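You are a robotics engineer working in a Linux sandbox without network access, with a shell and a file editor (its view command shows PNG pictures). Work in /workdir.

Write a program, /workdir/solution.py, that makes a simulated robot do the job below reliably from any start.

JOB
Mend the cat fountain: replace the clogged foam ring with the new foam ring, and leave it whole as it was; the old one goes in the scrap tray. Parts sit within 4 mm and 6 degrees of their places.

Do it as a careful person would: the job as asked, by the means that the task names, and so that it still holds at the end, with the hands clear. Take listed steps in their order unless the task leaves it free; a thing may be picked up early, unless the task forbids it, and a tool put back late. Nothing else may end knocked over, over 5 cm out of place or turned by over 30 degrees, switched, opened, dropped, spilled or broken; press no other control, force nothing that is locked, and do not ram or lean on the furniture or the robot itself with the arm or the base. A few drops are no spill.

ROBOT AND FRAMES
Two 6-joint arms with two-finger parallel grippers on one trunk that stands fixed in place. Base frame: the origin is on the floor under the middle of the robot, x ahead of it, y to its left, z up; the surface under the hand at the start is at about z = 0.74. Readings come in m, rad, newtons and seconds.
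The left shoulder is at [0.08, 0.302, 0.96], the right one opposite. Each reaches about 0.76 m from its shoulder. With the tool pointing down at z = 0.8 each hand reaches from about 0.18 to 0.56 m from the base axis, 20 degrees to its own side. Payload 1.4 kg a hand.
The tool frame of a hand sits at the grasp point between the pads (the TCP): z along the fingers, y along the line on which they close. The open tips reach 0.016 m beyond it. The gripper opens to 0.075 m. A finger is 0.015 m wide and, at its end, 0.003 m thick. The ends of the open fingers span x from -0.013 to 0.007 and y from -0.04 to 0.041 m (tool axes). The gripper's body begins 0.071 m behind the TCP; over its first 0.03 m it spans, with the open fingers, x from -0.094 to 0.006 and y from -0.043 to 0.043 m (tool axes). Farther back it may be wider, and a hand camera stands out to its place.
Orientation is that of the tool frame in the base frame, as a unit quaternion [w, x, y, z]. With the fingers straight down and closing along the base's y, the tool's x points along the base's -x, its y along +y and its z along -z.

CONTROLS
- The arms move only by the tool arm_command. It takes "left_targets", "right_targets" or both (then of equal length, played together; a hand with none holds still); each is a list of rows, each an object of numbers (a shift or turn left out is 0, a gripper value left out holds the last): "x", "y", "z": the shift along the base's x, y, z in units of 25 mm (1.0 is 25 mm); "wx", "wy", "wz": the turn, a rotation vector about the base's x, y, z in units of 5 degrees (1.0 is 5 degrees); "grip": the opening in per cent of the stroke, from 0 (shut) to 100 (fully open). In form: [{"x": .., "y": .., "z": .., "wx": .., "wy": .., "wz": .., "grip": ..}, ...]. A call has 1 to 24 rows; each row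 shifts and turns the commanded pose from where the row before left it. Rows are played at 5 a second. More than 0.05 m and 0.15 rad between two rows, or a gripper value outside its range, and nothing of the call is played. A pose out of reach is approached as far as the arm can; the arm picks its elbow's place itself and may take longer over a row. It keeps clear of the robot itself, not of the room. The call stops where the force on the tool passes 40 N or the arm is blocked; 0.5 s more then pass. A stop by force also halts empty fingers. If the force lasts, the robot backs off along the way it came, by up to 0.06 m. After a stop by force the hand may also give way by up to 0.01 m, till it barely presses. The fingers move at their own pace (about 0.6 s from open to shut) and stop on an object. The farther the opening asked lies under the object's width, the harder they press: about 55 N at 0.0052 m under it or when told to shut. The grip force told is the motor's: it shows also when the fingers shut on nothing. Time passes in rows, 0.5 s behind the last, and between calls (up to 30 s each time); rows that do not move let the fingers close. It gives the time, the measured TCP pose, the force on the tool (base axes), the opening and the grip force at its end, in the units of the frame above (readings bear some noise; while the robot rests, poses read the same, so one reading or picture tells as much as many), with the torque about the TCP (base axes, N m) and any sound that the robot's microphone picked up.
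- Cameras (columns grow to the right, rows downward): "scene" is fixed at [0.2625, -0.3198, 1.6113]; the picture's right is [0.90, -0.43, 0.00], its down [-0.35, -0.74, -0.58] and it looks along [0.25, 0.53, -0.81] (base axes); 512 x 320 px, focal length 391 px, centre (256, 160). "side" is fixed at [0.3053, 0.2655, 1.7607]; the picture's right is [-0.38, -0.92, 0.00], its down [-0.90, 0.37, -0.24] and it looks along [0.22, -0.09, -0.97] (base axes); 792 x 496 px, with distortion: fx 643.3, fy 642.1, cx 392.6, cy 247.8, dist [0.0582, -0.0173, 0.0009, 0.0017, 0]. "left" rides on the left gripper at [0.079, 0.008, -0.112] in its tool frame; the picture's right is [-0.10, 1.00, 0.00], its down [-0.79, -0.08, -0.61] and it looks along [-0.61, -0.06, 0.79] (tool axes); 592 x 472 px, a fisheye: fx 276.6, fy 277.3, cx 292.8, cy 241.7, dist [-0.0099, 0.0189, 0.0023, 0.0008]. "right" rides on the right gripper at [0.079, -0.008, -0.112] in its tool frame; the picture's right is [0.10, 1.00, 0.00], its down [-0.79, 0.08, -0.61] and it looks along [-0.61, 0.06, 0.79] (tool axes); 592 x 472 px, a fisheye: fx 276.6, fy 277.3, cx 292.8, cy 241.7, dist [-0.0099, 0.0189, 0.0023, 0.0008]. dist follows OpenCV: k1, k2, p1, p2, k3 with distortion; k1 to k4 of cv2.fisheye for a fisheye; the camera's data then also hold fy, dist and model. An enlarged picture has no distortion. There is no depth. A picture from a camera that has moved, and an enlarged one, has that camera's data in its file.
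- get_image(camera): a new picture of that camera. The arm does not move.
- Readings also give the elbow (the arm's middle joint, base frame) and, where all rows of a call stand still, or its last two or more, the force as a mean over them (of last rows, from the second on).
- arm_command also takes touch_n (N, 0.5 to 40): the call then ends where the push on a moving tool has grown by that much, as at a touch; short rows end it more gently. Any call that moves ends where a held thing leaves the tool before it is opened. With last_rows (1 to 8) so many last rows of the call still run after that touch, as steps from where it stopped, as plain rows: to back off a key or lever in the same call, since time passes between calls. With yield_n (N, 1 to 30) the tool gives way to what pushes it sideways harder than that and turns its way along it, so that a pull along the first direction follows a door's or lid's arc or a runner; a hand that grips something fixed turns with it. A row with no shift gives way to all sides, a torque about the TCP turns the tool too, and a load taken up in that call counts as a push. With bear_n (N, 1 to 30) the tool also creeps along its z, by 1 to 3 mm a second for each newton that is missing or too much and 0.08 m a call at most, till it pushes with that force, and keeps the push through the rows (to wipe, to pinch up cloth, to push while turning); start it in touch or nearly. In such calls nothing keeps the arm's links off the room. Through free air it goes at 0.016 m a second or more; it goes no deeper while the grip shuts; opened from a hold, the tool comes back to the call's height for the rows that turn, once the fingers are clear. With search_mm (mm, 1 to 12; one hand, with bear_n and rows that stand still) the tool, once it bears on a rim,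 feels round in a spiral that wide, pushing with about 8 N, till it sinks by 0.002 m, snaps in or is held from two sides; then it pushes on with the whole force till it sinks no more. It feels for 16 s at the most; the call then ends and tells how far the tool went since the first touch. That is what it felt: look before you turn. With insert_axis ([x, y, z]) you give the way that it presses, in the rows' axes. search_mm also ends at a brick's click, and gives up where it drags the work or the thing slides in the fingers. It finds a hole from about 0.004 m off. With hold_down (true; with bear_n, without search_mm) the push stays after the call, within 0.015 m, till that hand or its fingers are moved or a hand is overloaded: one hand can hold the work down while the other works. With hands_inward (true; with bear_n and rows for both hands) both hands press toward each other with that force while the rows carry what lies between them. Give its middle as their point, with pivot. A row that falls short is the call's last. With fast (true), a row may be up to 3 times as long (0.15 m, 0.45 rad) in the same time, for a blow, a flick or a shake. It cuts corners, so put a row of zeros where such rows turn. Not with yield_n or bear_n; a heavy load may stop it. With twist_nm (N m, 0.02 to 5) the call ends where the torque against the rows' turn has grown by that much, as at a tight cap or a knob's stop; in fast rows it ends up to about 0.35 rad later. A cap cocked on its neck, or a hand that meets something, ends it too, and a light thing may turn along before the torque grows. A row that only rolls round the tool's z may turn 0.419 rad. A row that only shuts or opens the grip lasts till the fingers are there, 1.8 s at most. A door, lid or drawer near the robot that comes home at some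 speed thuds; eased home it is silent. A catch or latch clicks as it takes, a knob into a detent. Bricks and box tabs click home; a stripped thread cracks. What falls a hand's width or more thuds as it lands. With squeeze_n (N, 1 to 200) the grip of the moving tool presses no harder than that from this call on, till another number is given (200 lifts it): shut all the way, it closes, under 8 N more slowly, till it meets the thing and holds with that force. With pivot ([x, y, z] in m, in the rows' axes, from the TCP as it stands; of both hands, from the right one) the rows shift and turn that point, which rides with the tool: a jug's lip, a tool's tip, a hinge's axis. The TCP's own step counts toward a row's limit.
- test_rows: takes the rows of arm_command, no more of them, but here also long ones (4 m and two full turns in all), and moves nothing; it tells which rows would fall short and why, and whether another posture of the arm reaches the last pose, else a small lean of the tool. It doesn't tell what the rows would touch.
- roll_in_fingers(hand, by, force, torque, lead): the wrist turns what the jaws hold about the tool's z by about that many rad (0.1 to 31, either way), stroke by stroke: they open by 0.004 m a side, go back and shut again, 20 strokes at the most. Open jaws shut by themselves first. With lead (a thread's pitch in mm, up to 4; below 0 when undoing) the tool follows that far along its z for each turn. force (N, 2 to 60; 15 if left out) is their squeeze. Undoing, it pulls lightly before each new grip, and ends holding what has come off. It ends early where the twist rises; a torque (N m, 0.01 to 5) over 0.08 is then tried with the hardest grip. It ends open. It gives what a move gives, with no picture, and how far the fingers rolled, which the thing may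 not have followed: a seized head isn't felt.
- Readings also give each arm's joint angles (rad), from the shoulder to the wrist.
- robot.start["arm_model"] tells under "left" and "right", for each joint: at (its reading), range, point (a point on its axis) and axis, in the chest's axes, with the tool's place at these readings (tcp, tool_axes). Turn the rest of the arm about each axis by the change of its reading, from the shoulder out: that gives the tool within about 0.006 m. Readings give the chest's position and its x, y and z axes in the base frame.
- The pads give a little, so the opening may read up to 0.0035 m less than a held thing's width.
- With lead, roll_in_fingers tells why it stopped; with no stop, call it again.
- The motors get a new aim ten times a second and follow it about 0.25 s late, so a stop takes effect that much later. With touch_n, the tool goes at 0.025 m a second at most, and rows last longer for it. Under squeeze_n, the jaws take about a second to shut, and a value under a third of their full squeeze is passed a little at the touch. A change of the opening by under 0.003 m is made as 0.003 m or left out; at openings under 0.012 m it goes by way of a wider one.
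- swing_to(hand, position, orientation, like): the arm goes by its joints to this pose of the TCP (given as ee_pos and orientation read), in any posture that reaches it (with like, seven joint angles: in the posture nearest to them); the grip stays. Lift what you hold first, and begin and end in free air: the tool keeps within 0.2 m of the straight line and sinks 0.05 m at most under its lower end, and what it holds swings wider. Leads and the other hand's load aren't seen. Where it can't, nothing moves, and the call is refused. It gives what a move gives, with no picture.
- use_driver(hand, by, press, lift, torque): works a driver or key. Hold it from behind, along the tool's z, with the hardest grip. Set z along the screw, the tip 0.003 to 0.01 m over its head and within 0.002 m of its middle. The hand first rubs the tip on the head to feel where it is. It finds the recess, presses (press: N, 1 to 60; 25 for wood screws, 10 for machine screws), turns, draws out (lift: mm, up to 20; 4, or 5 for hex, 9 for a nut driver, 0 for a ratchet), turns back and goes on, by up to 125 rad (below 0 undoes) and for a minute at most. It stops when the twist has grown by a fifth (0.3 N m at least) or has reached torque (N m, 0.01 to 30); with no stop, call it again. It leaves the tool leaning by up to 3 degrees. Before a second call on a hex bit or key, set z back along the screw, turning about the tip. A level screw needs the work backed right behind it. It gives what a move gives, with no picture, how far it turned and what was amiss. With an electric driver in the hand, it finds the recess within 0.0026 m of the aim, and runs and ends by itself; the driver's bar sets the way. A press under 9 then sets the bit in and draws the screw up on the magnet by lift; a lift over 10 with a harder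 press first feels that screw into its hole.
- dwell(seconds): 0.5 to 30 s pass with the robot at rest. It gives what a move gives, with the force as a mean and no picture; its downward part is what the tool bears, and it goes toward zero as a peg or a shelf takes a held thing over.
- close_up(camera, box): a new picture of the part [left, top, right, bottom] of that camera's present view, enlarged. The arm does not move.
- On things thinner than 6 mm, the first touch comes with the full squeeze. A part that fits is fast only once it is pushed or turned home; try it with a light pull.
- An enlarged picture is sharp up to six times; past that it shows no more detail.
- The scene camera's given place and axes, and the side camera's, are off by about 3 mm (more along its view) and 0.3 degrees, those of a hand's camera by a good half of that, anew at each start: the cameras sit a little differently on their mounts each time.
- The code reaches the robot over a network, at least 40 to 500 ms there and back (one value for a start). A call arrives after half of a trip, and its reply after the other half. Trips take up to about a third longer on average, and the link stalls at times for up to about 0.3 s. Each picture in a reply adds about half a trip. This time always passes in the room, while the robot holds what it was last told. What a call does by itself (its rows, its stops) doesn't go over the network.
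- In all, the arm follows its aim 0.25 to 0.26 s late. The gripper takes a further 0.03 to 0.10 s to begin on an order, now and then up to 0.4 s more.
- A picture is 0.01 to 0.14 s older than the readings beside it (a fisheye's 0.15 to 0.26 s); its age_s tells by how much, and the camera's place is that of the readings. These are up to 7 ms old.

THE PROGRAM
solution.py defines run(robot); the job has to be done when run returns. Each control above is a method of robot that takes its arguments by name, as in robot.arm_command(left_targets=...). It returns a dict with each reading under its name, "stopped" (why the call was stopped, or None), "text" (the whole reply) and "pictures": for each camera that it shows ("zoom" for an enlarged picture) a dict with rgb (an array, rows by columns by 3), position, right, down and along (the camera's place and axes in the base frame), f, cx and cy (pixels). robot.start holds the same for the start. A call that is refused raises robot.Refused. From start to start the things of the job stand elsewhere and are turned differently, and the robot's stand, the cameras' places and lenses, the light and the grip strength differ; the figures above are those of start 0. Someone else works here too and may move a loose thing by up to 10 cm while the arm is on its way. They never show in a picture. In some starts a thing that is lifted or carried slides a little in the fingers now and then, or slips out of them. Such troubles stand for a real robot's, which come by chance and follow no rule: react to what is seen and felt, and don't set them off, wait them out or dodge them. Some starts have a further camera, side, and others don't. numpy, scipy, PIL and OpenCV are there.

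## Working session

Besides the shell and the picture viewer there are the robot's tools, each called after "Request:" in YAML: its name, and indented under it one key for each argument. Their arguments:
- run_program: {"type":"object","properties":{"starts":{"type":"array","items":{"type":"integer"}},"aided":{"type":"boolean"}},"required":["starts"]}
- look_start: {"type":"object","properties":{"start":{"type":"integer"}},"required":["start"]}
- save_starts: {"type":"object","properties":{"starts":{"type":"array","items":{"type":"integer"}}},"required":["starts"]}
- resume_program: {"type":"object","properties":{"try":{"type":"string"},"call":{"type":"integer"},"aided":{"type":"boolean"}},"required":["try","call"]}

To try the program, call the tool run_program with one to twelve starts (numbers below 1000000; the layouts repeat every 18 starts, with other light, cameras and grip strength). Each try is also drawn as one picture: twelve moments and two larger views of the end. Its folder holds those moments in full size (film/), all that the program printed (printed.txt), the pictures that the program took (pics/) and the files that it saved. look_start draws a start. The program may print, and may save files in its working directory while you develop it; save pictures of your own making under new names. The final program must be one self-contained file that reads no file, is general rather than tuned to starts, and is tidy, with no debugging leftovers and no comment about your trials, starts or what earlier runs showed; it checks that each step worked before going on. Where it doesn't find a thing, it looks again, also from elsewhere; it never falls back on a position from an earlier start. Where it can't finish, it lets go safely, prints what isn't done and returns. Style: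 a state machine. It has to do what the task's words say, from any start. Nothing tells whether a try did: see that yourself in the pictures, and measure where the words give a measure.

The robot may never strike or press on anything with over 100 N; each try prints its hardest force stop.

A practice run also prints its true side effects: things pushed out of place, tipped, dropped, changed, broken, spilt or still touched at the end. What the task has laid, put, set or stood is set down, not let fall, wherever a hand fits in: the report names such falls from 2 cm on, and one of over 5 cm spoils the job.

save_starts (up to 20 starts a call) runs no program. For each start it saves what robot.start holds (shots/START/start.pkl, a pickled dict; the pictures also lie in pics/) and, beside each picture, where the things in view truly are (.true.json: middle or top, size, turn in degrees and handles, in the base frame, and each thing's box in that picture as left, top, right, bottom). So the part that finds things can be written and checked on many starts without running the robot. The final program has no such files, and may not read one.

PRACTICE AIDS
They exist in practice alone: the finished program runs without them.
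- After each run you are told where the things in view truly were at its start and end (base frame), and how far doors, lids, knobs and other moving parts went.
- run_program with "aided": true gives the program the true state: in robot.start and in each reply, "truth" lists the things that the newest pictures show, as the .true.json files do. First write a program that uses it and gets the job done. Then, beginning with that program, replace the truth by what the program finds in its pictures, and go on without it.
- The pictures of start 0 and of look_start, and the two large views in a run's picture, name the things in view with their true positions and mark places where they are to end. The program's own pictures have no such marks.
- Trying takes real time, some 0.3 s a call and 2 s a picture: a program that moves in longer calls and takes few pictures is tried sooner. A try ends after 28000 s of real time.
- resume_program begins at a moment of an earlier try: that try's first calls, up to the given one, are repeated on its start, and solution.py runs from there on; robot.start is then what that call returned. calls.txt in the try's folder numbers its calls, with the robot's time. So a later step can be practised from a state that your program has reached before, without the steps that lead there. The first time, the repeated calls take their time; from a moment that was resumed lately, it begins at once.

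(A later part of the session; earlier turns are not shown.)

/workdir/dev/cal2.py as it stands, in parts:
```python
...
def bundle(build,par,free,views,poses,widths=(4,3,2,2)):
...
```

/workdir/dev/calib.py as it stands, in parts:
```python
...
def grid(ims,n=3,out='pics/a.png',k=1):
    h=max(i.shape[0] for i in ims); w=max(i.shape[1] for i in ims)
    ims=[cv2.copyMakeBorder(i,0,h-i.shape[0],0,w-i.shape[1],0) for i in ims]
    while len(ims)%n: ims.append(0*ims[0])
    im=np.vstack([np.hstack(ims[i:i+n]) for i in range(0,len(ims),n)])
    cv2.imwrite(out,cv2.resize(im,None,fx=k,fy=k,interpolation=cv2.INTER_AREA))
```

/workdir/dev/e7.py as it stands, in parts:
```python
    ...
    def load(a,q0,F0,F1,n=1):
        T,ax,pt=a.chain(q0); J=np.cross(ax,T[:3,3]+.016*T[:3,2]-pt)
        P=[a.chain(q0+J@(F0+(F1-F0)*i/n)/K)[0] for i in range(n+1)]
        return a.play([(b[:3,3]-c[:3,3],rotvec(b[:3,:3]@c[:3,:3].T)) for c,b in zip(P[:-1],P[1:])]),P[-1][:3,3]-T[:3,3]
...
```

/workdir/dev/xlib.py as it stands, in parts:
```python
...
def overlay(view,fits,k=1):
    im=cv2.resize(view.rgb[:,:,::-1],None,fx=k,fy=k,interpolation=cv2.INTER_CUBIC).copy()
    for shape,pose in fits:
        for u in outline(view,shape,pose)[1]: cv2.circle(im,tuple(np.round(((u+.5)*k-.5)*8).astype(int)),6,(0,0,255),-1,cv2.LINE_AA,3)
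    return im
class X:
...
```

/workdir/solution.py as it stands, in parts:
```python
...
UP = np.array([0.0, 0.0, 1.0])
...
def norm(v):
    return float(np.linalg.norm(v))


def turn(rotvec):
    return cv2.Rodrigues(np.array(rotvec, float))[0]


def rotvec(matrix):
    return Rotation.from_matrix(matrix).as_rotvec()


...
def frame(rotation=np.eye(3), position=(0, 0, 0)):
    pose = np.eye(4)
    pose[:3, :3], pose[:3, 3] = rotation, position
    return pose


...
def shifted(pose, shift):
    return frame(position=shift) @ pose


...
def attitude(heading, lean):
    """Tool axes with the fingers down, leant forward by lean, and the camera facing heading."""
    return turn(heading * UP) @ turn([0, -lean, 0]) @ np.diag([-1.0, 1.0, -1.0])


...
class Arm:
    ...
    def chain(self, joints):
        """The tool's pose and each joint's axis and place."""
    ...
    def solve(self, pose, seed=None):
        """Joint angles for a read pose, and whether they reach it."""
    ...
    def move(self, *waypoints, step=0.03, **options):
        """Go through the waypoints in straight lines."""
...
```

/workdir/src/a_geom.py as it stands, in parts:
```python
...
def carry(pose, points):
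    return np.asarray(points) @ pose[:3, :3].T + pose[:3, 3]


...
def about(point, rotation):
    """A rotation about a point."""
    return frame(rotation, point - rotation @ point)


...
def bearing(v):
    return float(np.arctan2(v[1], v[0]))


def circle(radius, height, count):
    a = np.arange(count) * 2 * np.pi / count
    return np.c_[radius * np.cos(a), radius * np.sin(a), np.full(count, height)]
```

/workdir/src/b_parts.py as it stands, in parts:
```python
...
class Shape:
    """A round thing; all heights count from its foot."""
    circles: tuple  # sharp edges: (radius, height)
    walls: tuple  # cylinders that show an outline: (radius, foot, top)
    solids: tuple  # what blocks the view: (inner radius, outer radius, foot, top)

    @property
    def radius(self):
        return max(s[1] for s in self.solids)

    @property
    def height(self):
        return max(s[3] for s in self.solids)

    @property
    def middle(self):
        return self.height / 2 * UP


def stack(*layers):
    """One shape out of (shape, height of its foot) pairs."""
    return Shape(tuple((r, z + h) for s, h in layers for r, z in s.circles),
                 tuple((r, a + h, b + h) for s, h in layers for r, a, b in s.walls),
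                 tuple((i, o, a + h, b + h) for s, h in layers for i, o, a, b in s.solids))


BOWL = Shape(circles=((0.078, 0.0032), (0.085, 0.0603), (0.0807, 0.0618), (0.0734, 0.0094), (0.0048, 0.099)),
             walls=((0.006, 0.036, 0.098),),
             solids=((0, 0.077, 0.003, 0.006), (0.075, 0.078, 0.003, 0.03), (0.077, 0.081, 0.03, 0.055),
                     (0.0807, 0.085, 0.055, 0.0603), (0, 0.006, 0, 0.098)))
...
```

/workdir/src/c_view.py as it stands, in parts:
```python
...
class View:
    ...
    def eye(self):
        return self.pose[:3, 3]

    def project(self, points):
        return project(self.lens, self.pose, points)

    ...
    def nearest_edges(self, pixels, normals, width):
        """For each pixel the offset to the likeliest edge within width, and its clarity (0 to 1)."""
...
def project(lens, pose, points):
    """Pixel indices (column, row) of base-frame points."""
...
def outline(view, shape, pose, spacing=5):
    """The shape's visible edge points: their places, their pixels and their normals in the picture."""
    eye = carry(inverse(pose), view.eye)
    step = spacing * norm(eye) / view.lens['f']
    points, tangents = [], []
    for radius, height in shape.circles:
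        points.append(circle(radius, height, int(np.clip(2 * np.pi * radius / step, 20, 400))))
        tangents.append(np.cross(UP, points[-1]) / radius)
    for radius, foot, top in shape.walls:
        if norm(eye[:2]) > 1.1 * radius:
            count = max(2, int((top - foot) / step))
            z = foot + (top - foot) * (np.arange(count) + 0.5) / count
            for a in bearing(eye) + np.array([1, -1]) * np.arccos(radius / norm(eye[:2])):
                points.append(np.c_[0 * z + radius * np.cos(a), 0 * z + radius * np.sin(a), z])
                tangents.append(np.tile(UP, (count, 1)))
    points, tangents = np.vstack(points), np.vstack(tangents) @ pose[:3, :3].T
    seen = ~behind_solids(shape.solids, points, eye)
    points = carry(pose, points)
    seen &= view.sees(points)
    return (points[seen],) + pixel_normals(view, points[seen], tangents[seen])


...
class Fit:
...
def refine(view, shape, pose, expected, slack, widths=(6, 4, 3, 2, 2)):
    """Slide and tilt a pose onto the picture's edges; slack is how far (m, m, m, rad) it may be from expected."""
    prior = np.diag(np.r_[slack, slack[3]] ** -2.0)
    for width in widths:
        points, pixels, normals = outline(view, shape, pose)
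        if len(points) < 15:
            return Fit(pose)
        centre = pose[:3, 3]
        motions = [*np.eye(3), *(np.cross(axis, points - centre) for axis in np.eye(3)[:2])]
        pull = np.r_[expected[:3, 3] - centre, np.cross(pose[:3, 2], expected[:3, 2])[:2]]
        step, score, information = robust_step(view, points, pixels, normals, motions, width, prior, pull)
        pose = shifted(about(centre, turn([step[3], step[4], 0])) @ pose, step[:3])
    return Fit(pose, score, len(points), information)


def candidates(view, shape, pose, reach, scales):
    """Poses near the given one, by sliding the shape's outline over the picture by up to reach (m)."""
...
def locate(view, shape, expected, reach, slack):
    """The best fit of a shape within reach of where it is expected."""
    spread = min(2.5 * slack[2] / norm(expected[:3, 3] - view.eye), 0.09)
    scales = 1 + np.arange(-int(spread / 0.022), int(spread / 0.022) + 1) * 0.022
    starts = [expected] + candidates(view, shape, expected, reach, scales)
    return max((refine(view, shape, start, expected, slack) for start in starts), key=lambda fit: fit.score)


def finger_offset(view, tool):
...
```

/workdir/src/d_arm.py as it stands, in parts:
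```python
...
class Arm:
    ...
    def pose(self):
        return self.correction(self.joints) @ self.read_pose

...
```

Request:
run_program:
  starts: [4,27]
  aided: true

```text
start 4: the program ran to its end; ended at 137 s after 143 calls; force stops 0; side effects: none; picture: runs/013_start4/film.png
truly, at the start (base frame, m): cat fountain bowl middle [0.544, 0.243, 0.789], turned -103.0 degrees; new foam ring middle [0.44, -0.009, 0.754], turned 20.0 degrees; fountain top middle [0.544, 0.243, 0.812], turned -103.0 degrees; daisy spout middle [0.544, 0.243, 0.839], turned -103.0 degrees; scrap top [0.625, 0.033, 0.744], turned 92.0 degrees; scrap tray middle [0.625, 0.033, 0.752], turned 92.0 degrees
truly, at the end (base frame, m): cat fountain bowl middle [0.544, 0.243, 0.789], turned -103.0 degrees; new foam ring middle [0.44, -0.009, 0.754], turned 20.0 degrees; fountain top middle [0.544, 0.243, 0.812], turned -103.0 degrees; daisy spout middle [0.544, 0.243, 0.839], turned -103.0 degrees; scrap top [0.625, 0.033, 0.744], turned 92.0 degrees; mailer left front ear middle [0.443, -0.537, 0.741], turned to -0.0 degrees (shut 90.0, open 0.0); scrap tray middle [0.625, 0.033, 0.752], turned 92.0 degrees; label middle [0.579, -0.3, 0.815], turned -90.0 degrees; mailer left inner wall middle [0.54, -0.446, 0.741], turned to 0.0 degrees (shut 90.0, open 0.0); mailer left wall top middle [0.54, -0.485, 0.741], turned to -0.0 degrees (shut 90.0, open 0.0); mailer left outer wall middle [0.54, -0.525, 0.741], turned to 0.0 degrees (shut 90.0, open 0.0)
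truly, parts that move: mailer left front ear turns from 90 (shut) to 0 (open) degrees: -0 at the start, -0 to -0 on the way, -0 at the end; mailer left inner wall turns from 90 (shut) to 0 (open) degrees: 0 at the start, 0 to 0 on the way, 0 at the end; mailer left wall top turns from 90 (shut) to 0 (open) degrees: -0 at the start, -0 to -0 on the way, -0 at the end; mailer left outer wall turns from 90 (shut) to 0 (open) degrees: 0 at the start, 0 to 0 on the way, 0 at the end
fingers 0.86 [0.0005 0.0011 0.    ]
fingers 0.88 [-0.0022  0.002  -0.002 ]
['stopped', 'text', 'clock', 'left_ee_pos', 'left_orientation', 'left_ft_force', 'left_moment', 'left_opening', 'left_gripper_force', 'left_joint angles', 'left_elbow', 'right_ee_pos', 'right_orientation', 'right_ft_force', 'right_moment', 'right_opening', 'right_gripper_force', 'right_joint angles', 'right_elbow', 'chest position', 'chest axes', 'truth', 'pictures', 'arm_model', "right joints allow a turn about the tool's z of"]

start 27: the program ran to its end; ended at 130 s after 143 calls; force stops 0; side effects: none; picture: runs/013_start27/film.png
truly, at the start (base frame, m): cat fountain bowl middle [0.553, 0.237, 0.789], turned -32.0 degrees; new foam ring middle [0.388, -0.01, 0.754], turned -23.0 degrees; fountain top middle [0.553, 0.237, 0.812], turned -32.0 degrees; daisy spout middle [0.553, 0.237, 0.839], turned -32.0 degrees; scrap top [0.525, -0.01, 0.744], turned -90.0 degrees; label middle [0.479, -0.2, 0.815], turned -90.0 degrees; scrap tray middle [0.525, -0.01, 0.752], turned -90.0 degrees; label feeder middle [0.516, -0.2, 0.777], turned -90.0 degrees; mailer left inner wall middle [0.44, -0.346, 0.741], turned to 0.0 degrees (shut 90.0, open 0.0); mailer left wall top middle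 [0.44, -0.385, 0.741], turned to -0.0 degrees (shut 90.0, open 0.0)
truly, at the end (base frame, m): cat fountain bowl middle [0.553, 0.237, 0.789], turned -32.0 degrees; new foam ring middle [0.388, -0.01, 0.754], turned -23.0 degrees; fountain top middle [0.553, 0.237, 0.812], turned -32.0 degrees; daisy spout middle [0.553, 0.237, 0.839], turned -32.0 degrees; scrap top [0.525, -0.01, 0.744], turned -90.0 degrees; mailer left front ear middle [0.343, -0.437, 0.741], turned to -0.0 degrees (shut 90.0, open 0.0); mailer left inner wall middle [0.44, -0.346, 0.741], turned to 0.0 degrees (shut 90.0, open 0.0); mailer left wall top middle [0.44, -0.385, 0.741], turned to -0.0 degrees (shut 90.0, open 0.0); mailer left outer wall middle [0.44, -0.425, 0.741], turned to 0.0 degrees (shut 90.0, open 0.0); mailer front wall middle [0.342, -0.56, 0.741], turned to 0.0 degrees (shut 90.0, open 0.0); label middle [0.479, -0.2, 0.815], turned -90.0 degrees; scrap tray middle [0.525, -0.01, 0.752], turned -90.0 degrees; mailer middle [0.44, -0.56, 0.741], turned -90.0 degrees; label feeder middle [0.516, -0.2, 0.777], turned -90.0 degrees; mailer left back ear middle [0.537, -0.437, 0.741], turned to 0.0 degrees (shut 90.0, open 0.0); leaflet middle [0.804, 0.196, 0.873], turned -95.0 degrees
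truly, parts that move: mailer left inner wall turns from 90 (shut) to 0 (open) degrees: 0 at the start, 0 to 0 on the way, 0 at the end; mailer left wall top turns from 90 (shut) to 0 (open) degrees: -0 at the start, -0 to -0 on the way, -0 at the end; mailer left front ear turns from 90 (shut) to 0 (open) degrees: -0 at the start, -0 to -0 on the way, -0 at the end; mailer left outer wall turns from 90 (shut) to 0 (open) degrees: 0 at the start, 0 to 0 on the way, 0 at the end; mailer front wall turns from 90 (shut) to 0 (open) degrees: 0 at the start, 0 to 0 on the way, 0 at the end; mailer left back ear turns from 90 (shut) to 0 (open) degrees: 0 at the start, 0 to 0 on the way, 0 at the end; mailer right front ear turns from 90 (shut) to 0 (open) degrees: -0 at the start, -0 to -0 on the way, -0 at the end
fingers 0.87 [ 0.0005 -0.0004  0.0018]
fingers 0.76 [ 0.0034 -0.0005  0.0006]
['stopped', 'text', 'clock', 'left_ee_pos', 'left_orientation', 'left_ft_force', 'left_moment', 'left_opening', 'left_gripper_force', 'left_joint angles', 'left_elbow', 'right_ee_pos', 'right_orientation', 'right_ft_force', 'right_moment', 'right_opening', 'right_gripper_force', 'right_joint angles', 'right_elbow', 'chest position', 'chest axes', 'truth', 'pictures', 'arm_model', "right joints allow a turn about the tool's z of"]
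```

```bash
cd /workdir && cat > dev/t10.py <<'EOF'
import pickle,numpy as np,cv2,sys
sys.path.insert(0,'dev')
from calib import grid
ims=[]
for r in ('013_start4','013_start27'):
  D=pickle.load(open(f'runs/{r}/data.pkl','rb'))
  for seg in (D[:71],D[71:]):
    c=np.array([d[0] for d in seg]); q=np.array([d[1] for d in seg])
    for j in range(6):
        im=np.full((250,280,3),255,np.uint8); S=3500
        for y in range(-3,4): cv2.line(im,(0,125-int(y*.01*S)),(280,125-int(y*.01*S)),(200,200,200) if y else (0,0,0))
        P=np.c_[140+(q[:,j]-q[:,j].mean())*S,125-(c[:,j]-q[:,j])*S].astype(np.int32)
        cv2.polylines(im,[P],False,(255,150,0),1,cv2.LINE_AA)
        for p in P: cv2.circle(im,tuple(p),2,(0,0,255),-1)
        cv2.rectangle(im,(0,0),(279,249),(0,0,0)); ims.append(im)
grid(ims,6)
EOF
python3 dev/t10.py
```

```text
(no output)
```

View /workdir/pics/a.png

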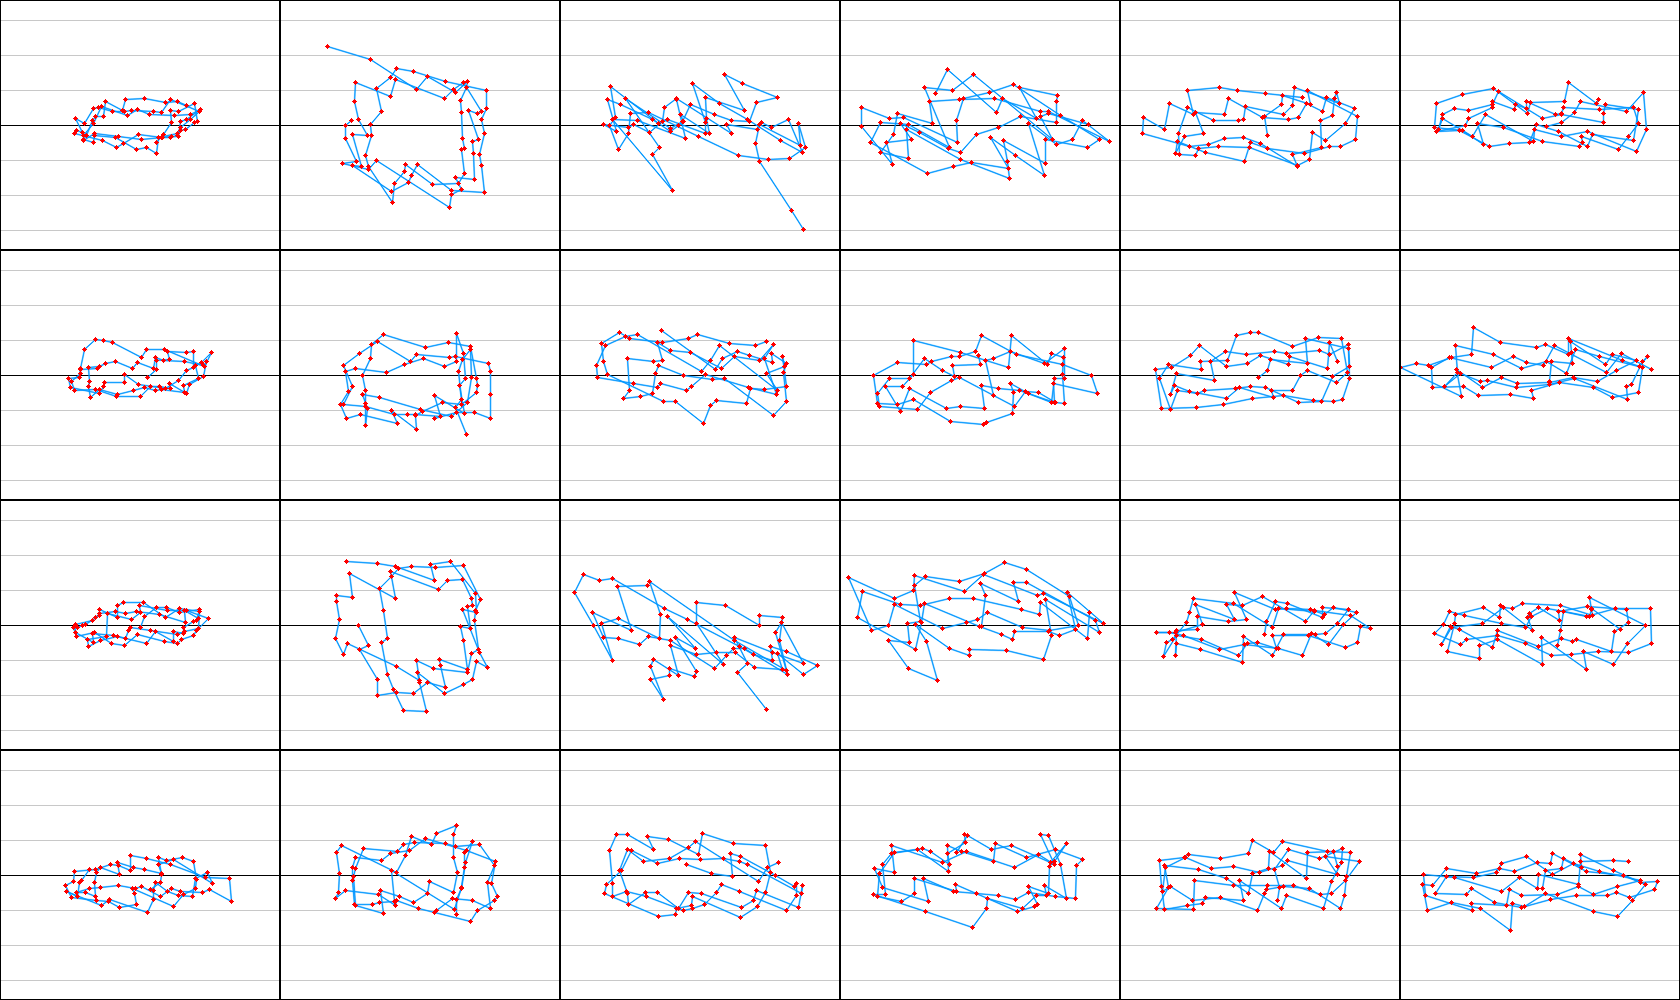

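```bash
cd /workdir && cat > dev/t11.py <<'EOF'
import pickle,numpy as np
np.set_printoptions(precision=1,suppress=True,linewidth=200)
D=pickle.load(open('runs/013_start27/data.pkl','rb'))[71:]
c=np.array([d[0] for d in D]); q=np.array([d[1] for d in D]); qr=np.array([d[2] for d in D])
print(qr[3])
for j in (0,1,3):
    print('j',j); print(' dc  ',1e3*np.diff(c[:,j])[:36]); print(' dq  ',1e3*np.diff(q[:,j])[:36]); print(' lead',1e3*(c-q)[1:37,j])
EOF
python3 dev/t11.py
```

```text
[0.  0.1 1.9 0.7 1.6 0. ]
j 0
 dc   [ 5.1  2.5  3.8  1.6  5.3  2.  -4.3 -2.7 -5.3 -6.3 -6.3 -1.1 -2.3 -5.7 -1.5 -3.2 -6.3  1.8  3.5  3.   6.6  5.7  2.1  2.1  4.1  3.6  5.4  6.2  6.4 -5.9 -2.4 -3.1 -6.2 -1.6 -5.6 -2.3]
 dq   [  2.9   0.3  -1.1   2.5   4.4   3.3   0.8  -0.2  -3.5  -3.  -11.6   0.4   0.8  -4.8  -3.3  -3.5  -7.2  -1.5   2.2   0.2   6.1   4.2   2.3   3.4  -0.1   4.6   6.8  10.1   6.7   0.7  -6.1  -2.2  -6.3
  -2.5  -3.2  -5.4]
 lead [-2.1  0.1  5.   4.2  5.1  3.8 -1.3 -3.9 -5.6 -9.  -3.8 -5.3 -8.4 -9.3 -7.5 -7.2 -6.3 -3.  -1.8  1.   1.5  3.   2.7  1.4  5.5  4.6  3.1 -0.8 -1.1 -7.7 -4.  -4.9 -4.8 -3.8 -6.2 -3.2]
j 1
 dc   [ 4.6  4.2  7.1  4.2  5.4 -8.  -8.2 -8.4 -6.8 -7.9 -4.5 -2.5 -5.3  6.1  3.7  3.7  6.8  4.5  6.4  8.1  8.3  4.8 -7.3 -1.8 -2.2 -7.8 -4.9 -8.1 -3.3 -3.8 -1.6 -1.9 -8.2 -5.1  2.4  5.8]
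 dq   [  0.2   1.3   1.   -0.1   2.2  -1.9  -1.2  -2.  -18.1   1.   -4.3  -1.9  -5.2  -0.7  -0.1   0.8   7.5   2.5   5.7   4.5  11.7   8.1  -1.    1.7  -0.9  -5.   -1.8 -10.5  -4.5  -6.2  -0.3  -4.8  -9.5
  -2.8   0.7   0.4]
 lead [ -6.9  -3.9   2.2   6.5   9.7   3.6  -3.5  -9.9   1.3  -7.5  -7.8  -8.4  -8.5  -1.6   2.1   5.    4.2   6.2   6.9  10.5   7.    3.7  -2.6  -6.1  -7.4 -10.2 -13.2 -10.8  -9.6  -7.3  -8.6  -5.7  -4.4
  -6.7  -5.    0.5]
j 3
 dc   [  7.9   2.9   6.7   6.5   9.7  -8.4  -3.   -7.9  -3.9  -2.4  -1.5  -6.3 -10.   -1.7  -8.3  -4.4  -5.8  -5.4   7.   10.6   7.4   2.5   7.2   2.1   6.3   6.    4.7  10.3   5.   -3.5  -9.8  -4.8  -6.8
  -5.5  -4.1  -5.6]
 dq   [  3.1   6.8   5.6  11.3   4.4  -3.4  -1.4  -0.4  -5.6   2.5  -0.8  -4.8 -17.8   0.2 -11.8  -0.2  -3.7  -6.7   0.5   4.4   6.7   8.7  -0.3   4.    9.1   0.7   8.9   8.2   7.7  -1.5  -0.5  -5.5  -7.9
  -3.6  -5.   -6.3]
 lead [ 11.2   7.4   8.4   3.6   8.9   4.    2.4  -5.2  -3.4  -8.3  -9.  -10.5  -2.8  -4.7  -1.1  -5.4  -7.5  -6.2   0.4   6.6   7.3   1.1   8.5   6.6   3.8   9.1   5.    7.2   4.5   2.6  -6.8  -6.1  -5.
  -6.9  -6.   -5.2]
```

```bash
cd /workdir && cat > dev/e9.py <<'EOF'
def run(robot):
    x=X(robot); L=x.L; Rr=x.R; cmd=[L.read_pose]
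    play=L.play
    def logged(rows,**k):
        s=play(rows,**k)
        for sh,sp in rows: cmd[0]=frame(turn(sp)@cmd[0][:3,:3],cmd[0][:3,3]+sh)
        return s
    L.play=logged
    Rr.move(frame(attitude(0,.5),[.22,-.36,1.0]))
    rng=np.random.default_rng(1); W=np.array([.005,.012,.007,.007,.007,.006])
    tw=lambda a,b: np.r_[a[:3,3]-b[:3,3],rotvec(a[:3,:3]@b[:3,:3].T)]
    def nudge(T,boost,n,gain=1):
        P,ax,pt=L.chain(L.joints); J=np.c_[np.cross(ax,P[:3,3]-pt),ax].T
        d=np.linalg.solve(J,tw(T,L.read_pose)); lead=np.linalg.solve(J,tw(cmd[0],L.read_pose))
        s=np.sign(d); d=gain*d+s*np.maximum(boost*W-s*lead,0)*np.minimum(abs(d)/.002,1)*(boost>0)
        v=J@d; L.play([(v[:3]/n,v[3:]/n)]*n)
    for name,args in (('plain',(0,1)),('slow',(0,4)),('boost',(.7,1)),('boost slow',(.7,4)),('boost half',(.7,1,.6))):
        E=[]
        for i in range(8):
            p=np.array([.52,.3,.90])+rng.normal(0,.01,3); T=frame(attitude(0,.35),p)
            L.move(shifted(T,.03*UP),T); e=[]
            for k in range(7):
                t=tw(T,L.read_pose); e.append([norm(t[:2])*1e3,abs(t[2])*1e3,np.degrees(norm(t[3:5]))])
                if k<6: nudge(T,*args)
            E.append(e)
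        E=np.array(E); print(name); print(np.sqrt((E**2).mean(0)).T.round(2),(E[:,:,0]<.7).mean(0))
EOF
cat src/[a-d]_*.py dev/xlib.py dev/e9.py > solution.py
```

```text
(no output)
```

Request:
run_program:
  starts: [13]

```text
start 13: the program ran to its end; ended at 361 s after 281 calls; force stops 0; side effects: none; picture: runs/014_start13/film.png
truly, at the start (base frame, m): cat fountain bowl middle [0.432, 0.09, 0.789], turned -92.0 degrees; new foam ring middle [0.543, -0.111, 0.754], turned -109.0 degrees; fountain top middle [0.432, 0.09, 0.812], turned -92.0 degrees; daisy spout middle [0.432, 0.09, 0.839], turned -92.0 degrees; scrap top [0.696, -0.025, 0.744], turned -45.0 degrees; leaflet middle [0.621, 0.356, 0.873], turned -59.0 degrees
truly, at the end (base frame, m): cat fountain bowl middle [0.432, 0.09, 0.789], turned -92.0 degrees; new foam ring middle [0.543, -0.111, 0.754], turned -109.0 degrees; fountain top middle [0.432, 0.09, 0.812], turned -92.0 degrees; daisy spout middle [0.432, 0.09, 0.839], turned -92.0 degrees; scrap top [0.696, -0.025, 0.744], turned -45.0 degrees; leaflet middle [0.621, 0.356, 0.873], turned -59.0 degrees; scrap tray middle [0.696, -0.025, 0.752], turned -45.0 degrees
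fingers 0.88 [-0.0015 -0.0004  0.0018]
fingers 0.89 [ 0.0016  0.0002 -0.0014]
plain
[[2.33 1.41 1.22 1.03 0.86 0.85 0.73]
 [6.47 2.18 2.03 1.55 1.25 0.82 1.29]
 [0.71 0.36 0.27 0.28 0.22 0.22 0.21]] [0.    0.125 0.25  0.25  0.5   0.125 0.625]
slow
[[2.77 1.42 2.08 0.9  1.27 1.   1.65]
 [7.5  2.29 2.64 2.15 1.41 2.59 2.44]
 [0.87 0.45 0.5  0.29 0.32 0.39 0.36]] [0.    0.125 0.    0.375 0.25  0.125 0.125]
boost
[[2.97 1.85 2.29 1.74 1.09 1.86 1.46]
 [5.74 2.92 1.58 2.34 1.   0.87 0.67]
 [0.62 0.44 0.6  0.46 0.33 0.4  0.36]] [0.    0.25  0.    0.25  0.375 0.25  0.25 ]
boost slow
[[2.83 2.22 2.47 1.45 1.39 2.41 2.53]
 [7.2  2.16 1.9  0.95 1.43 1.8  1.72]
 [0.91 0.47 0.65 0.32 0.37 0.6  0.44]] [0.125 0.    0.125 0.    0.25  0.125 0.25 ]
boost half
[[2.07 1.64 2.41 2.25 2.24 1.48 1.74]
 [6.59 2.5  1.11 1.07 1.04 1.06 1.28]
 [0.73 0.39 0.41 0.49 0.49 0.33 0.41]] [0.375 0.25  0.25  0.25  0.125 0.125 0.125]
```

```bash
cd /workdir
cat > dev/t7.py <<'EOF'
exec(open('dev/cal2.py').read())
V=load(10,'pump'); V=V[:5]+load(10,'ring')[:1]
def build(p):
    return stack((BOWL,0),(Shape(circles=((p['r'],p['z0']),(p['r'],p['z1']),(p['ri'],p['z1']),(p['pt'],p['pz'])),walls=((p['r'],.006,.034),),solids=((p['ri'],p['r'],p['z0'],p['z1']),(0,p['pt'],0,p['pz']))),0))
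par=dict(r=.029,z0=.006,z1=.034,ri=.021,pt=.017,pz=.036)
poses=[locate(v,build(par),frame(position=[.547,.243,.74]),.01,np.array([.005,.005,.005,.02])).pose for v in V]
bundle(build,par,list(par),V,poses,(6,4,3,2,2))
ims=[overlay(v,[(build(par),P)]) for v,P in zip(V[4:],poses[4:])]
V=load(10,'bare')
def build(p):
    return stack((BOWL,0),(Shape(circles=((p['r'],p['z0']),(p['r'],p['z1']),(p['pt'],p['pz'])),walls=((p['r'],.006,.033),),solids=((0,p['r'],p['z0'],p['z1']),(0,p['pt'],0,p['pz']))),0))
par=dict(r=.02,z0=.006,z1=.033,pt=.017,pz=.036)
poses=[locate(v,build(par),frame(position=[.547,.243,.74]),.01,np.array([.005,.005,.005,.02])).pose for v in V]
bundle(build,par,list(par),V,poses,(6,4,3,2,2))
ims+=[overlay(v,[(build(par),P)]) for v,P in zip(V[1:],poses[1:])]
V=load(9,'hub')
def build(p):
    return Shape(circles=((.016,.065),(.016,p['z1']),(p['rt'],.082),(p['ho'],.082),(.0048,.099)),walls=((.016,.065,.08),(.006,.082,.098)),solids=((0,.016,.065,p['z1']),(0,p['rt'],.065,.082),(0,.006,0,.098)))
par=dict(z1=.0805,rt=.0145,ho=.0064)
poses=[locate(v,build(par),frame(position=[.547,.243,.74]),.01,np.array([.005,.005,.005,.02])).pose for v in V]
bundle(build,par,list(par),V,poses,(6,4,3,2,2))
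ims+=[overlay(v,[(build(par),P)]) for v,P in zip(V[1:],poses[1:])]
ims+=[cv2.resize(load(9,'daisy parked')[1].rgb[130:480,120:470,::-1],(592,592),interpolation=cv2.INTER_CUBIC)]
grid(ims,3,k=.85)
EOF
python3 dev/t7.py
```

```text
{'r': 0.0289, 'z0': 0.0059, 'z1': 0.0337, 'ri': 0.0217, 'pt': 0.017, 'pz': 0.0359}
0:q0.78/0.04 1:q0.86/-0.14 2:q0.70/0.19 3:q0.58/-0.73 4:q0.71/0.01 5:q0.90/0.00 6:q0.84/-0.01 7:q0.75/-0.00 8:q0.48/-0.02 100:q0.89/0.05 101:q0.89/-0.06
{'r': 0.0199, 'z0': 0.0065, 'z1': 0.0333, 'pt': 0.0169, 'pz': 0.0363}
0:q0.81/-0.26 1:q0.76/-0.18 2:q0.70/0.58 3:q0.75/-0.14 4:q0.38/-0.14 5:q0.55/0.08 6:q0.79/-0.02 7:q0.37/-0.01 100:q0.90/-0.04 101:q0.46/0.39
{'z1': 0.0805, 'rt': 0.0146, 'ho': 0.0066}
0:q0.31/0.12 1:q0.73/-0.06 2:q0.33/-0.21 3:q0.79/-0.02 4:q0.19/-0.24 100:q0.53/-0.05 101:q0.04/0.65
```

View /workdir/pics/a.png

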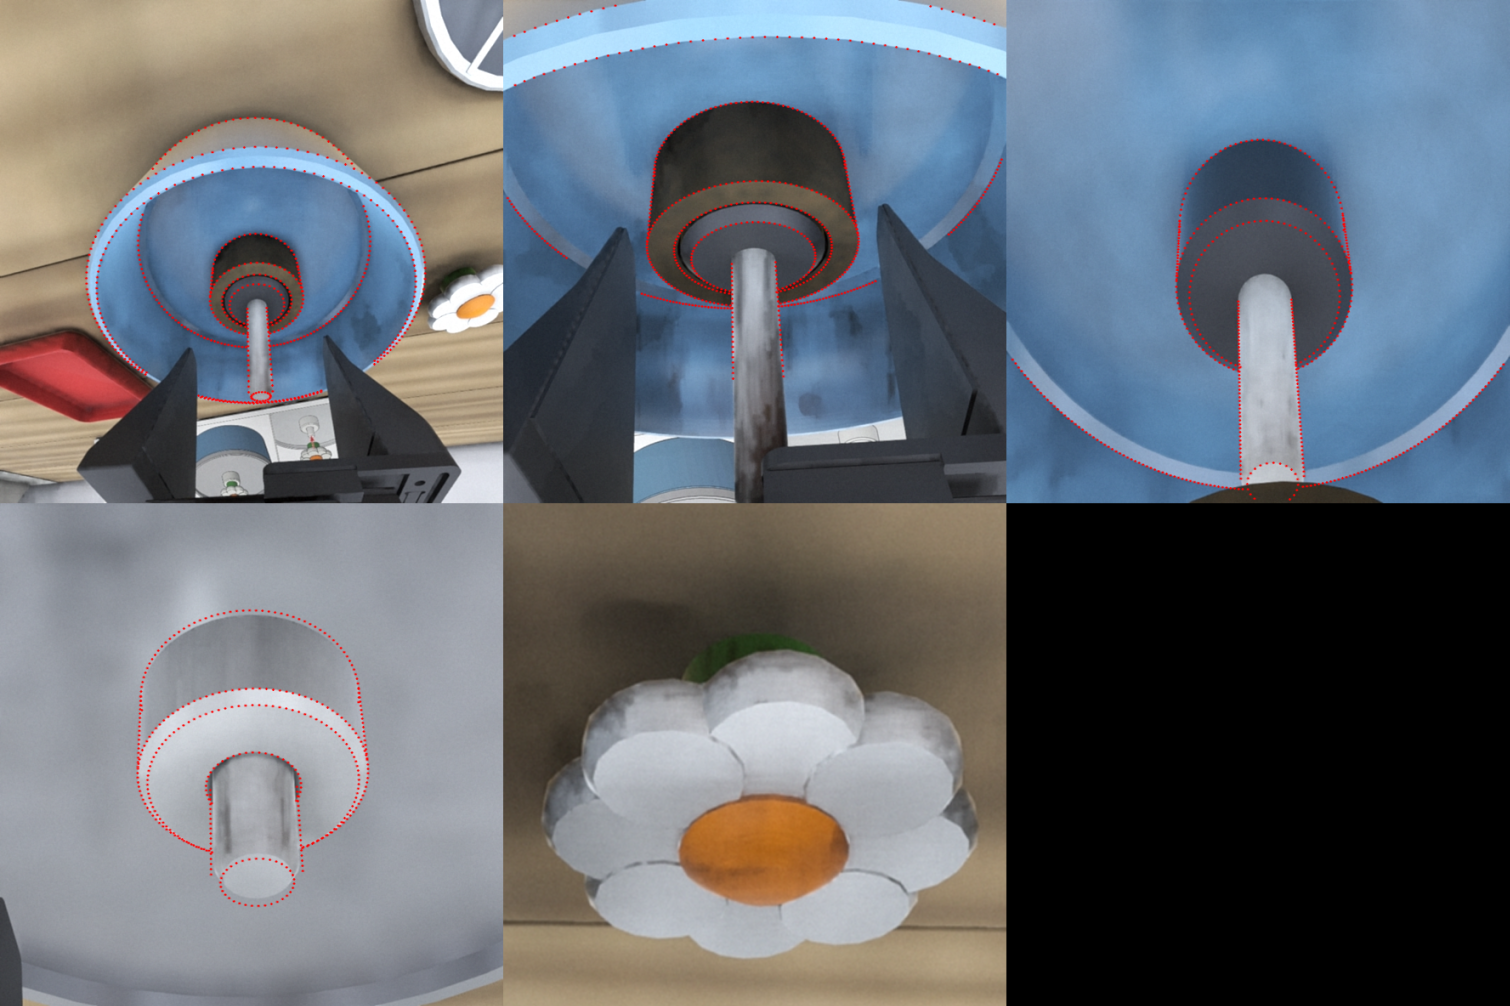

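```bash
cd /workdir && python3 - <<'EOF'
s=open('src/b_parts.py').read()
s=s.replace("""    solids: tuple  # what blocks the view: (inner radius, outer radius, foot, top)
""","""    solids: tuple  # what blocks the view: (inner radius, outer radius, foot, top)
    petals: tuple = ()  # eight discs round the axis: (distance from the axis, radius, foot, top)
""")
open('src/b_parts.py','w').write(s)
s=open('src/c_view.py').read()
s=s.replace("""    points, tangents = np.vstack(points), np.vstack(tangents) @ pose[:3, :3].T
    seen = ~behind""","""    if shape.petals:
        distance, radius, foot, top = shape.petals
        angles = np.linspace(-1, 1, max(3, int(2 * radius / step)))
        for way in circle(1, 0, PETALS):
            outward = np.outer(np.cos(angles), way) + np.outer(np.sin(angles), np.cross(UP, way))
            rim = distance * way + radius * outward
            near = ((eye - rim) * outward).sum(1) > 0
            points += [rim + top * UP, rim[near] + foot * UP]
            tangents += [np.cross(UP, outward), np.cross(UP, outward[near])]
    points, tangents = np.vstack(points), np.vstack(tangents) @ pose[:3, :3].T
    seen = ~behind""")
s=s.replace("""    prior = np.diag(np.r_[slack, slack[3]] ** -2.0)
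""","""    prior = np.diag(np.r_[slack, slack[3], 0.3] ** -2.0)
""")
s=s.replace("""        motions = [*np.eye(3), *(np.cross(axis, points - centre) for axis in np.eye(3)[:2])]
        pull = np.r_[expected[:3, 3] - centre, np.cross(pose[:3, 2], expected[:3, 2])[:2]]
""","""        axes = np.vstack([expected[:3, :2].T, pose[:3, 2] * bool(shape.petals)])
        motions = [*np.eye(3), *(np.cross(axis, points - centre) for axis in axes)]
        pull = np.r_[expected[:3, 3] - centre, axes[:2] @ np.cross(pose[:3, 2], expected[:3, 2]), 0]
""")
s=s.replace("""turn([step[3], step[4], 0])) @ pose, step[:3])
    return Fit(pose, score, len(points), information)""","""turn(step[3:] @ axes)) @ pose, step[:3])
    return Fit(pose, score, len(points), information[:5, :5])""")
s=s.replace("""    starts = [expected] + candidates(view, shape, expected, reach, scales)
""","""    starts = [expected] + candidates(view, shape, expected, reach, scales)
    if shape.petals:
        starts = [start @ frame(turn(k * 2 * np.pi / PETALS / 4 * UP)) for start in starts[:4] for k in (0, -1, 1, 2)]
""")
open('src/c_view.py','w').write(s)
s=open('src/b_parts.py').read()
s=s.replace("BOWL = Shape(","PETALS = 8\nBOWL = Shape(",1)
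open('src/b_parts.py','w').write(s)
EOF
cat >> dev/cal2.py <<'EOF'
def bundle2(build,par,free,views,poses,widths=(4,3,2,2)):
    for Wd in widths:
        N=len(views); K=len(free); M=build(par); rows=[]
        for i,v in enumerate(views):
            P=poses[i]; W,uv,n=outline(v,M,P,3); d,q=v.nearest_edges(uv,n,Wd); c=P[:3,3]
            J=np.zeros((len(W),K+6*N)); S=lambda D:((v.project(W+1e-5*D)-uv)*n).sum(1)/1e-5
            J[:,K+6*i:K+6*i+6]=np.stack([S(m) for m in (*np.eye(3),*(np.cross(a,W-c) for a in np.eye(3)))],1)
            for k,name in enumerate(free):
                p2=dict(par); p2[name]+=1e-9; J[:,k]=S((outline(v,build(p2),P,3)[0]-W)/1e-9)
            rows.append((J,d,q))
        J=np.vstack([r[0] for r in rows]); d,q=(np.concatenate([r[k] for r in rows]) for k in (1,2)); x=np.zeros(J.shape[1])
        for c in (Wd/2,Wd/3,Wd/4):
            w=q**2/(1+((d-J@x)/c)**2)**2
            x=np.linalg.solve(J.T@(w[:,None]*J)+np.diag([.002**-2]*K+([.02**-2]*3+[.1**-2]*3)*N),J.T@(w*d))
        for k,name in enumerate(free): par[name]+=x[k]
        for i in range(N):
            y=x[K+6*i:K+6*i+6]; poses[i]=shifted(about(poses[i][:3,3],turn(y[3:]))@poses[i],y[:3])
    print({k:round(float(par[k]),4) for k in par},[round(float(np.mean(r[2]*np.exp(-.5*r[1]**2))),2) for r in rows])
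EOF
cat > dev/t7.py <<'EOF'
exec(open('dev/cal2.py').read())
def build(p):
    return Shape(circles=((p['sr'],p['s0']),(p['or'],p['oz'])),walls=((p['sr'],0,.02),),solids=((0,.011,0,.02),(0,.026,.022,.0285)),petals=(p['d'],p['r'],p['f'],.029))
par={'sr':.011,'s0':0.,'or':.011,'oz':.029,'d':.018,'r':.0105,'f':.022}
V=load(9,'daisy parked')+load(9,'daisy held'); E=[[.588,.39,.738]]*2+[[.547,.243,.822],[.546,.243,.863]]
A=load('runs/012_start0','f'); V+=[A[1],A[2],A[-1]]; E+=[[.55,.297,.822]]*3
A=load('runs/012_start3','f'); V+=[A[2],A[-1]]; E+=[[.434,.139,.822]]*2
F=[locate(v,build(par),frame(position=e),.012,np.array([.005,.005,.005,.03])) for v,e in zip(V,E)]; poses=[f.pose for f in F]; print([round(f.score,2) for f in F])
for _ in range(2): bundle2(build,par,['s0','or','oz','d','r','f'],V,poses,(6,4,3,2,2))
for P in poses: print(P[:3,3],np.degrees(P[:2,2]).round(1),np.degrees(bearing(P[:3,0])).round(1))
ims=[]
for v,P in zip(V,poses):
    c=v.project(carry(P,[0,0,.02]))[0]; k=3 if np.ptp(outline(v,build(par),P)[1],axis=0).max()<170 else 1.4
    im=overlay(v,[(build(par),P)],k); ims.append(cv2.getRectSubPix(im,(480,480),tuple(c*k)))
grid(ims[:4]+ims[5:],4,k=.8)
EOF
python3 dev/t7.py
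```

```text
[0.35, 0.36, 0.34, 0.39, 0.51, 0.48, 0.51, 0.54, 0.47]
{'sr': 0.011, 's0': 0.0003, 'or': 0.011, 'oz': 0.0295, 'd': 0.0181, 'r': 0.0091, 'f': 0.0209} [0.52, 0.56, 0.31, 0.5, 0.63, 0.55, 0.62, 0.63, 0.67]
{'sr': 0.011, 's0': 0.0006, 'or': 0.0108, 'oz': 0.0296, 'd': 0.0179, 'r': 0.009, 'f': 0.0208} [0.58, 0.62, 0.31, 0.53, 0.63, 0.53, 0.62, 0.63, 0.68]
[0.5899 0.3912 0.7367] [-0.4  0.1] -1.8
[0.5904 0.3915 0.7383] [-0.5  0.1] -1.7
[0.5465 0.2441 0.8227] [-1.   0.7] 16.8
[0.547  0.2438 0.8593] [-0.5  0.4] 27.1
[0.5505 0.2952 0.8215] [-0.1 -0.3] 12.8
[0.5535 0.2946 0.8225] [-0.4 -0.6] 12.3
[0.5482 0.2975 0.8272] [ 0.9 -0.3] 20.6
[0.4361 0.1378 0.8223] [-0.3  0.6] 4.4
[0.4358 0.1386 0.8239] [-0.7 -0.1] -5.0
```

View /workdir/pics/a.png

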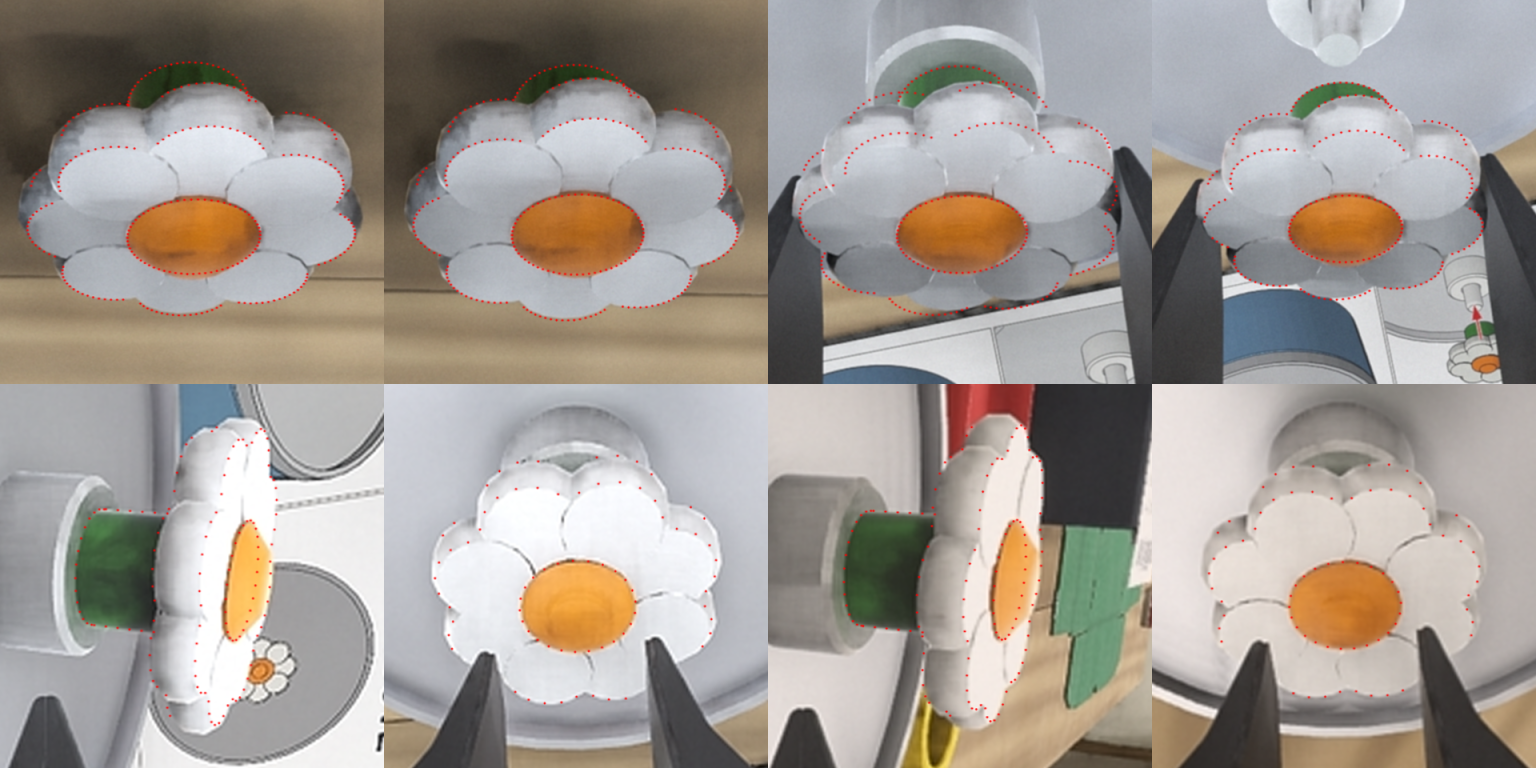

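```bash
cd /workdir && cat > dev/t7.py <<'EOF'
exec(open('dev/cal2.py').read())
def build(p):
    T=Shape(circles=((.086,p['k0']),(.086,p['k1']),(p['ri'],p['k1']),(p['r2'],p['pl']),(.016,p['pl']),(.016,p['z1']),(p['rt'],p['z2']),(p['ho'],p['z2']),(.0048,p['tt']),(.078,.0032)),walls=((.016,.065,.08),(.006,.082,.098)),
      solids=((0,.086,.062,.065),(.082,.086,.062,.0705),(0,.016,.065,.08),(0,.0146,.065,.082),(0,.006,0,.098),(0,.077,.003,.06),(0,.085,.055,.06)))
    return T
par=dict(k0=.062,k1=.071,ri=.082,r2=.082,pl=.065,z1=.0805,z2=.082,rt=.0146,ho=.0066,tt=.099)
V=load(9,'f')[-2:]+load(10,'f')[5:7]+load(9,'hub')+load(9,'top held')[:1]
F=[locate(v,build(par),frame(position=[.547,.243,.74]),.01,np.array([.005,.005,.005,.02])) for v in V]; poses=[f.pose for f in F]; print([round(f.score,2) for f in F])
for _ in range(2): bundle(build,par,list(par),V,poses,(4,3,2,2))
grid([overlay(v,[(build(par),P)],1.5) for v,P in zip(V[1::4],poses[1::4])],2,k=.9)
EOF
python3 dev/t7.py
```

```text
[0.58, 0.67, 0.61, 0.67, 0.43, 0.39, 0.6]
{'k0': 0.063, 'k1': 0.0715, 'ri': 0.0818, 'r2': 0.0819, 'pl': 0.0646, 'z1': 0.0803, 'z2': 0.0817, 'rt': 0.0146, 'ho': 0.0065, 'tt': 0.0995}
0:q0.63/-0.05 1:q0.88/0.10 2:q0.80/-0.09 5:q0.55/0.15 6:q0.29/-0.15 7:q0.76/0.01 8:q0.34/-0.10 9:q0.73/0.01 100:q0.48/-0.11 101:q0.16/-0.51
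{'k0': 0.063, 'k1': 0.0715, 'ri': 0.0818, 'r2': 0.0819, 'pl': 0.0646, 'z1': 0.0799, 'z2': 0.0814, 'rt': 0.0146, 'ho': 0.0065, 'tt': 0.0996}
0:q0.63/-0.05 1:q0.88/0.10 2:q0.80/-0.09 5:q0.62/0.04 6:q0.32/-0.08 8:q0.34/-0.04 9:q0.73/0.01 100:q0.49/-0.10 101:q0.17/-0.34
```

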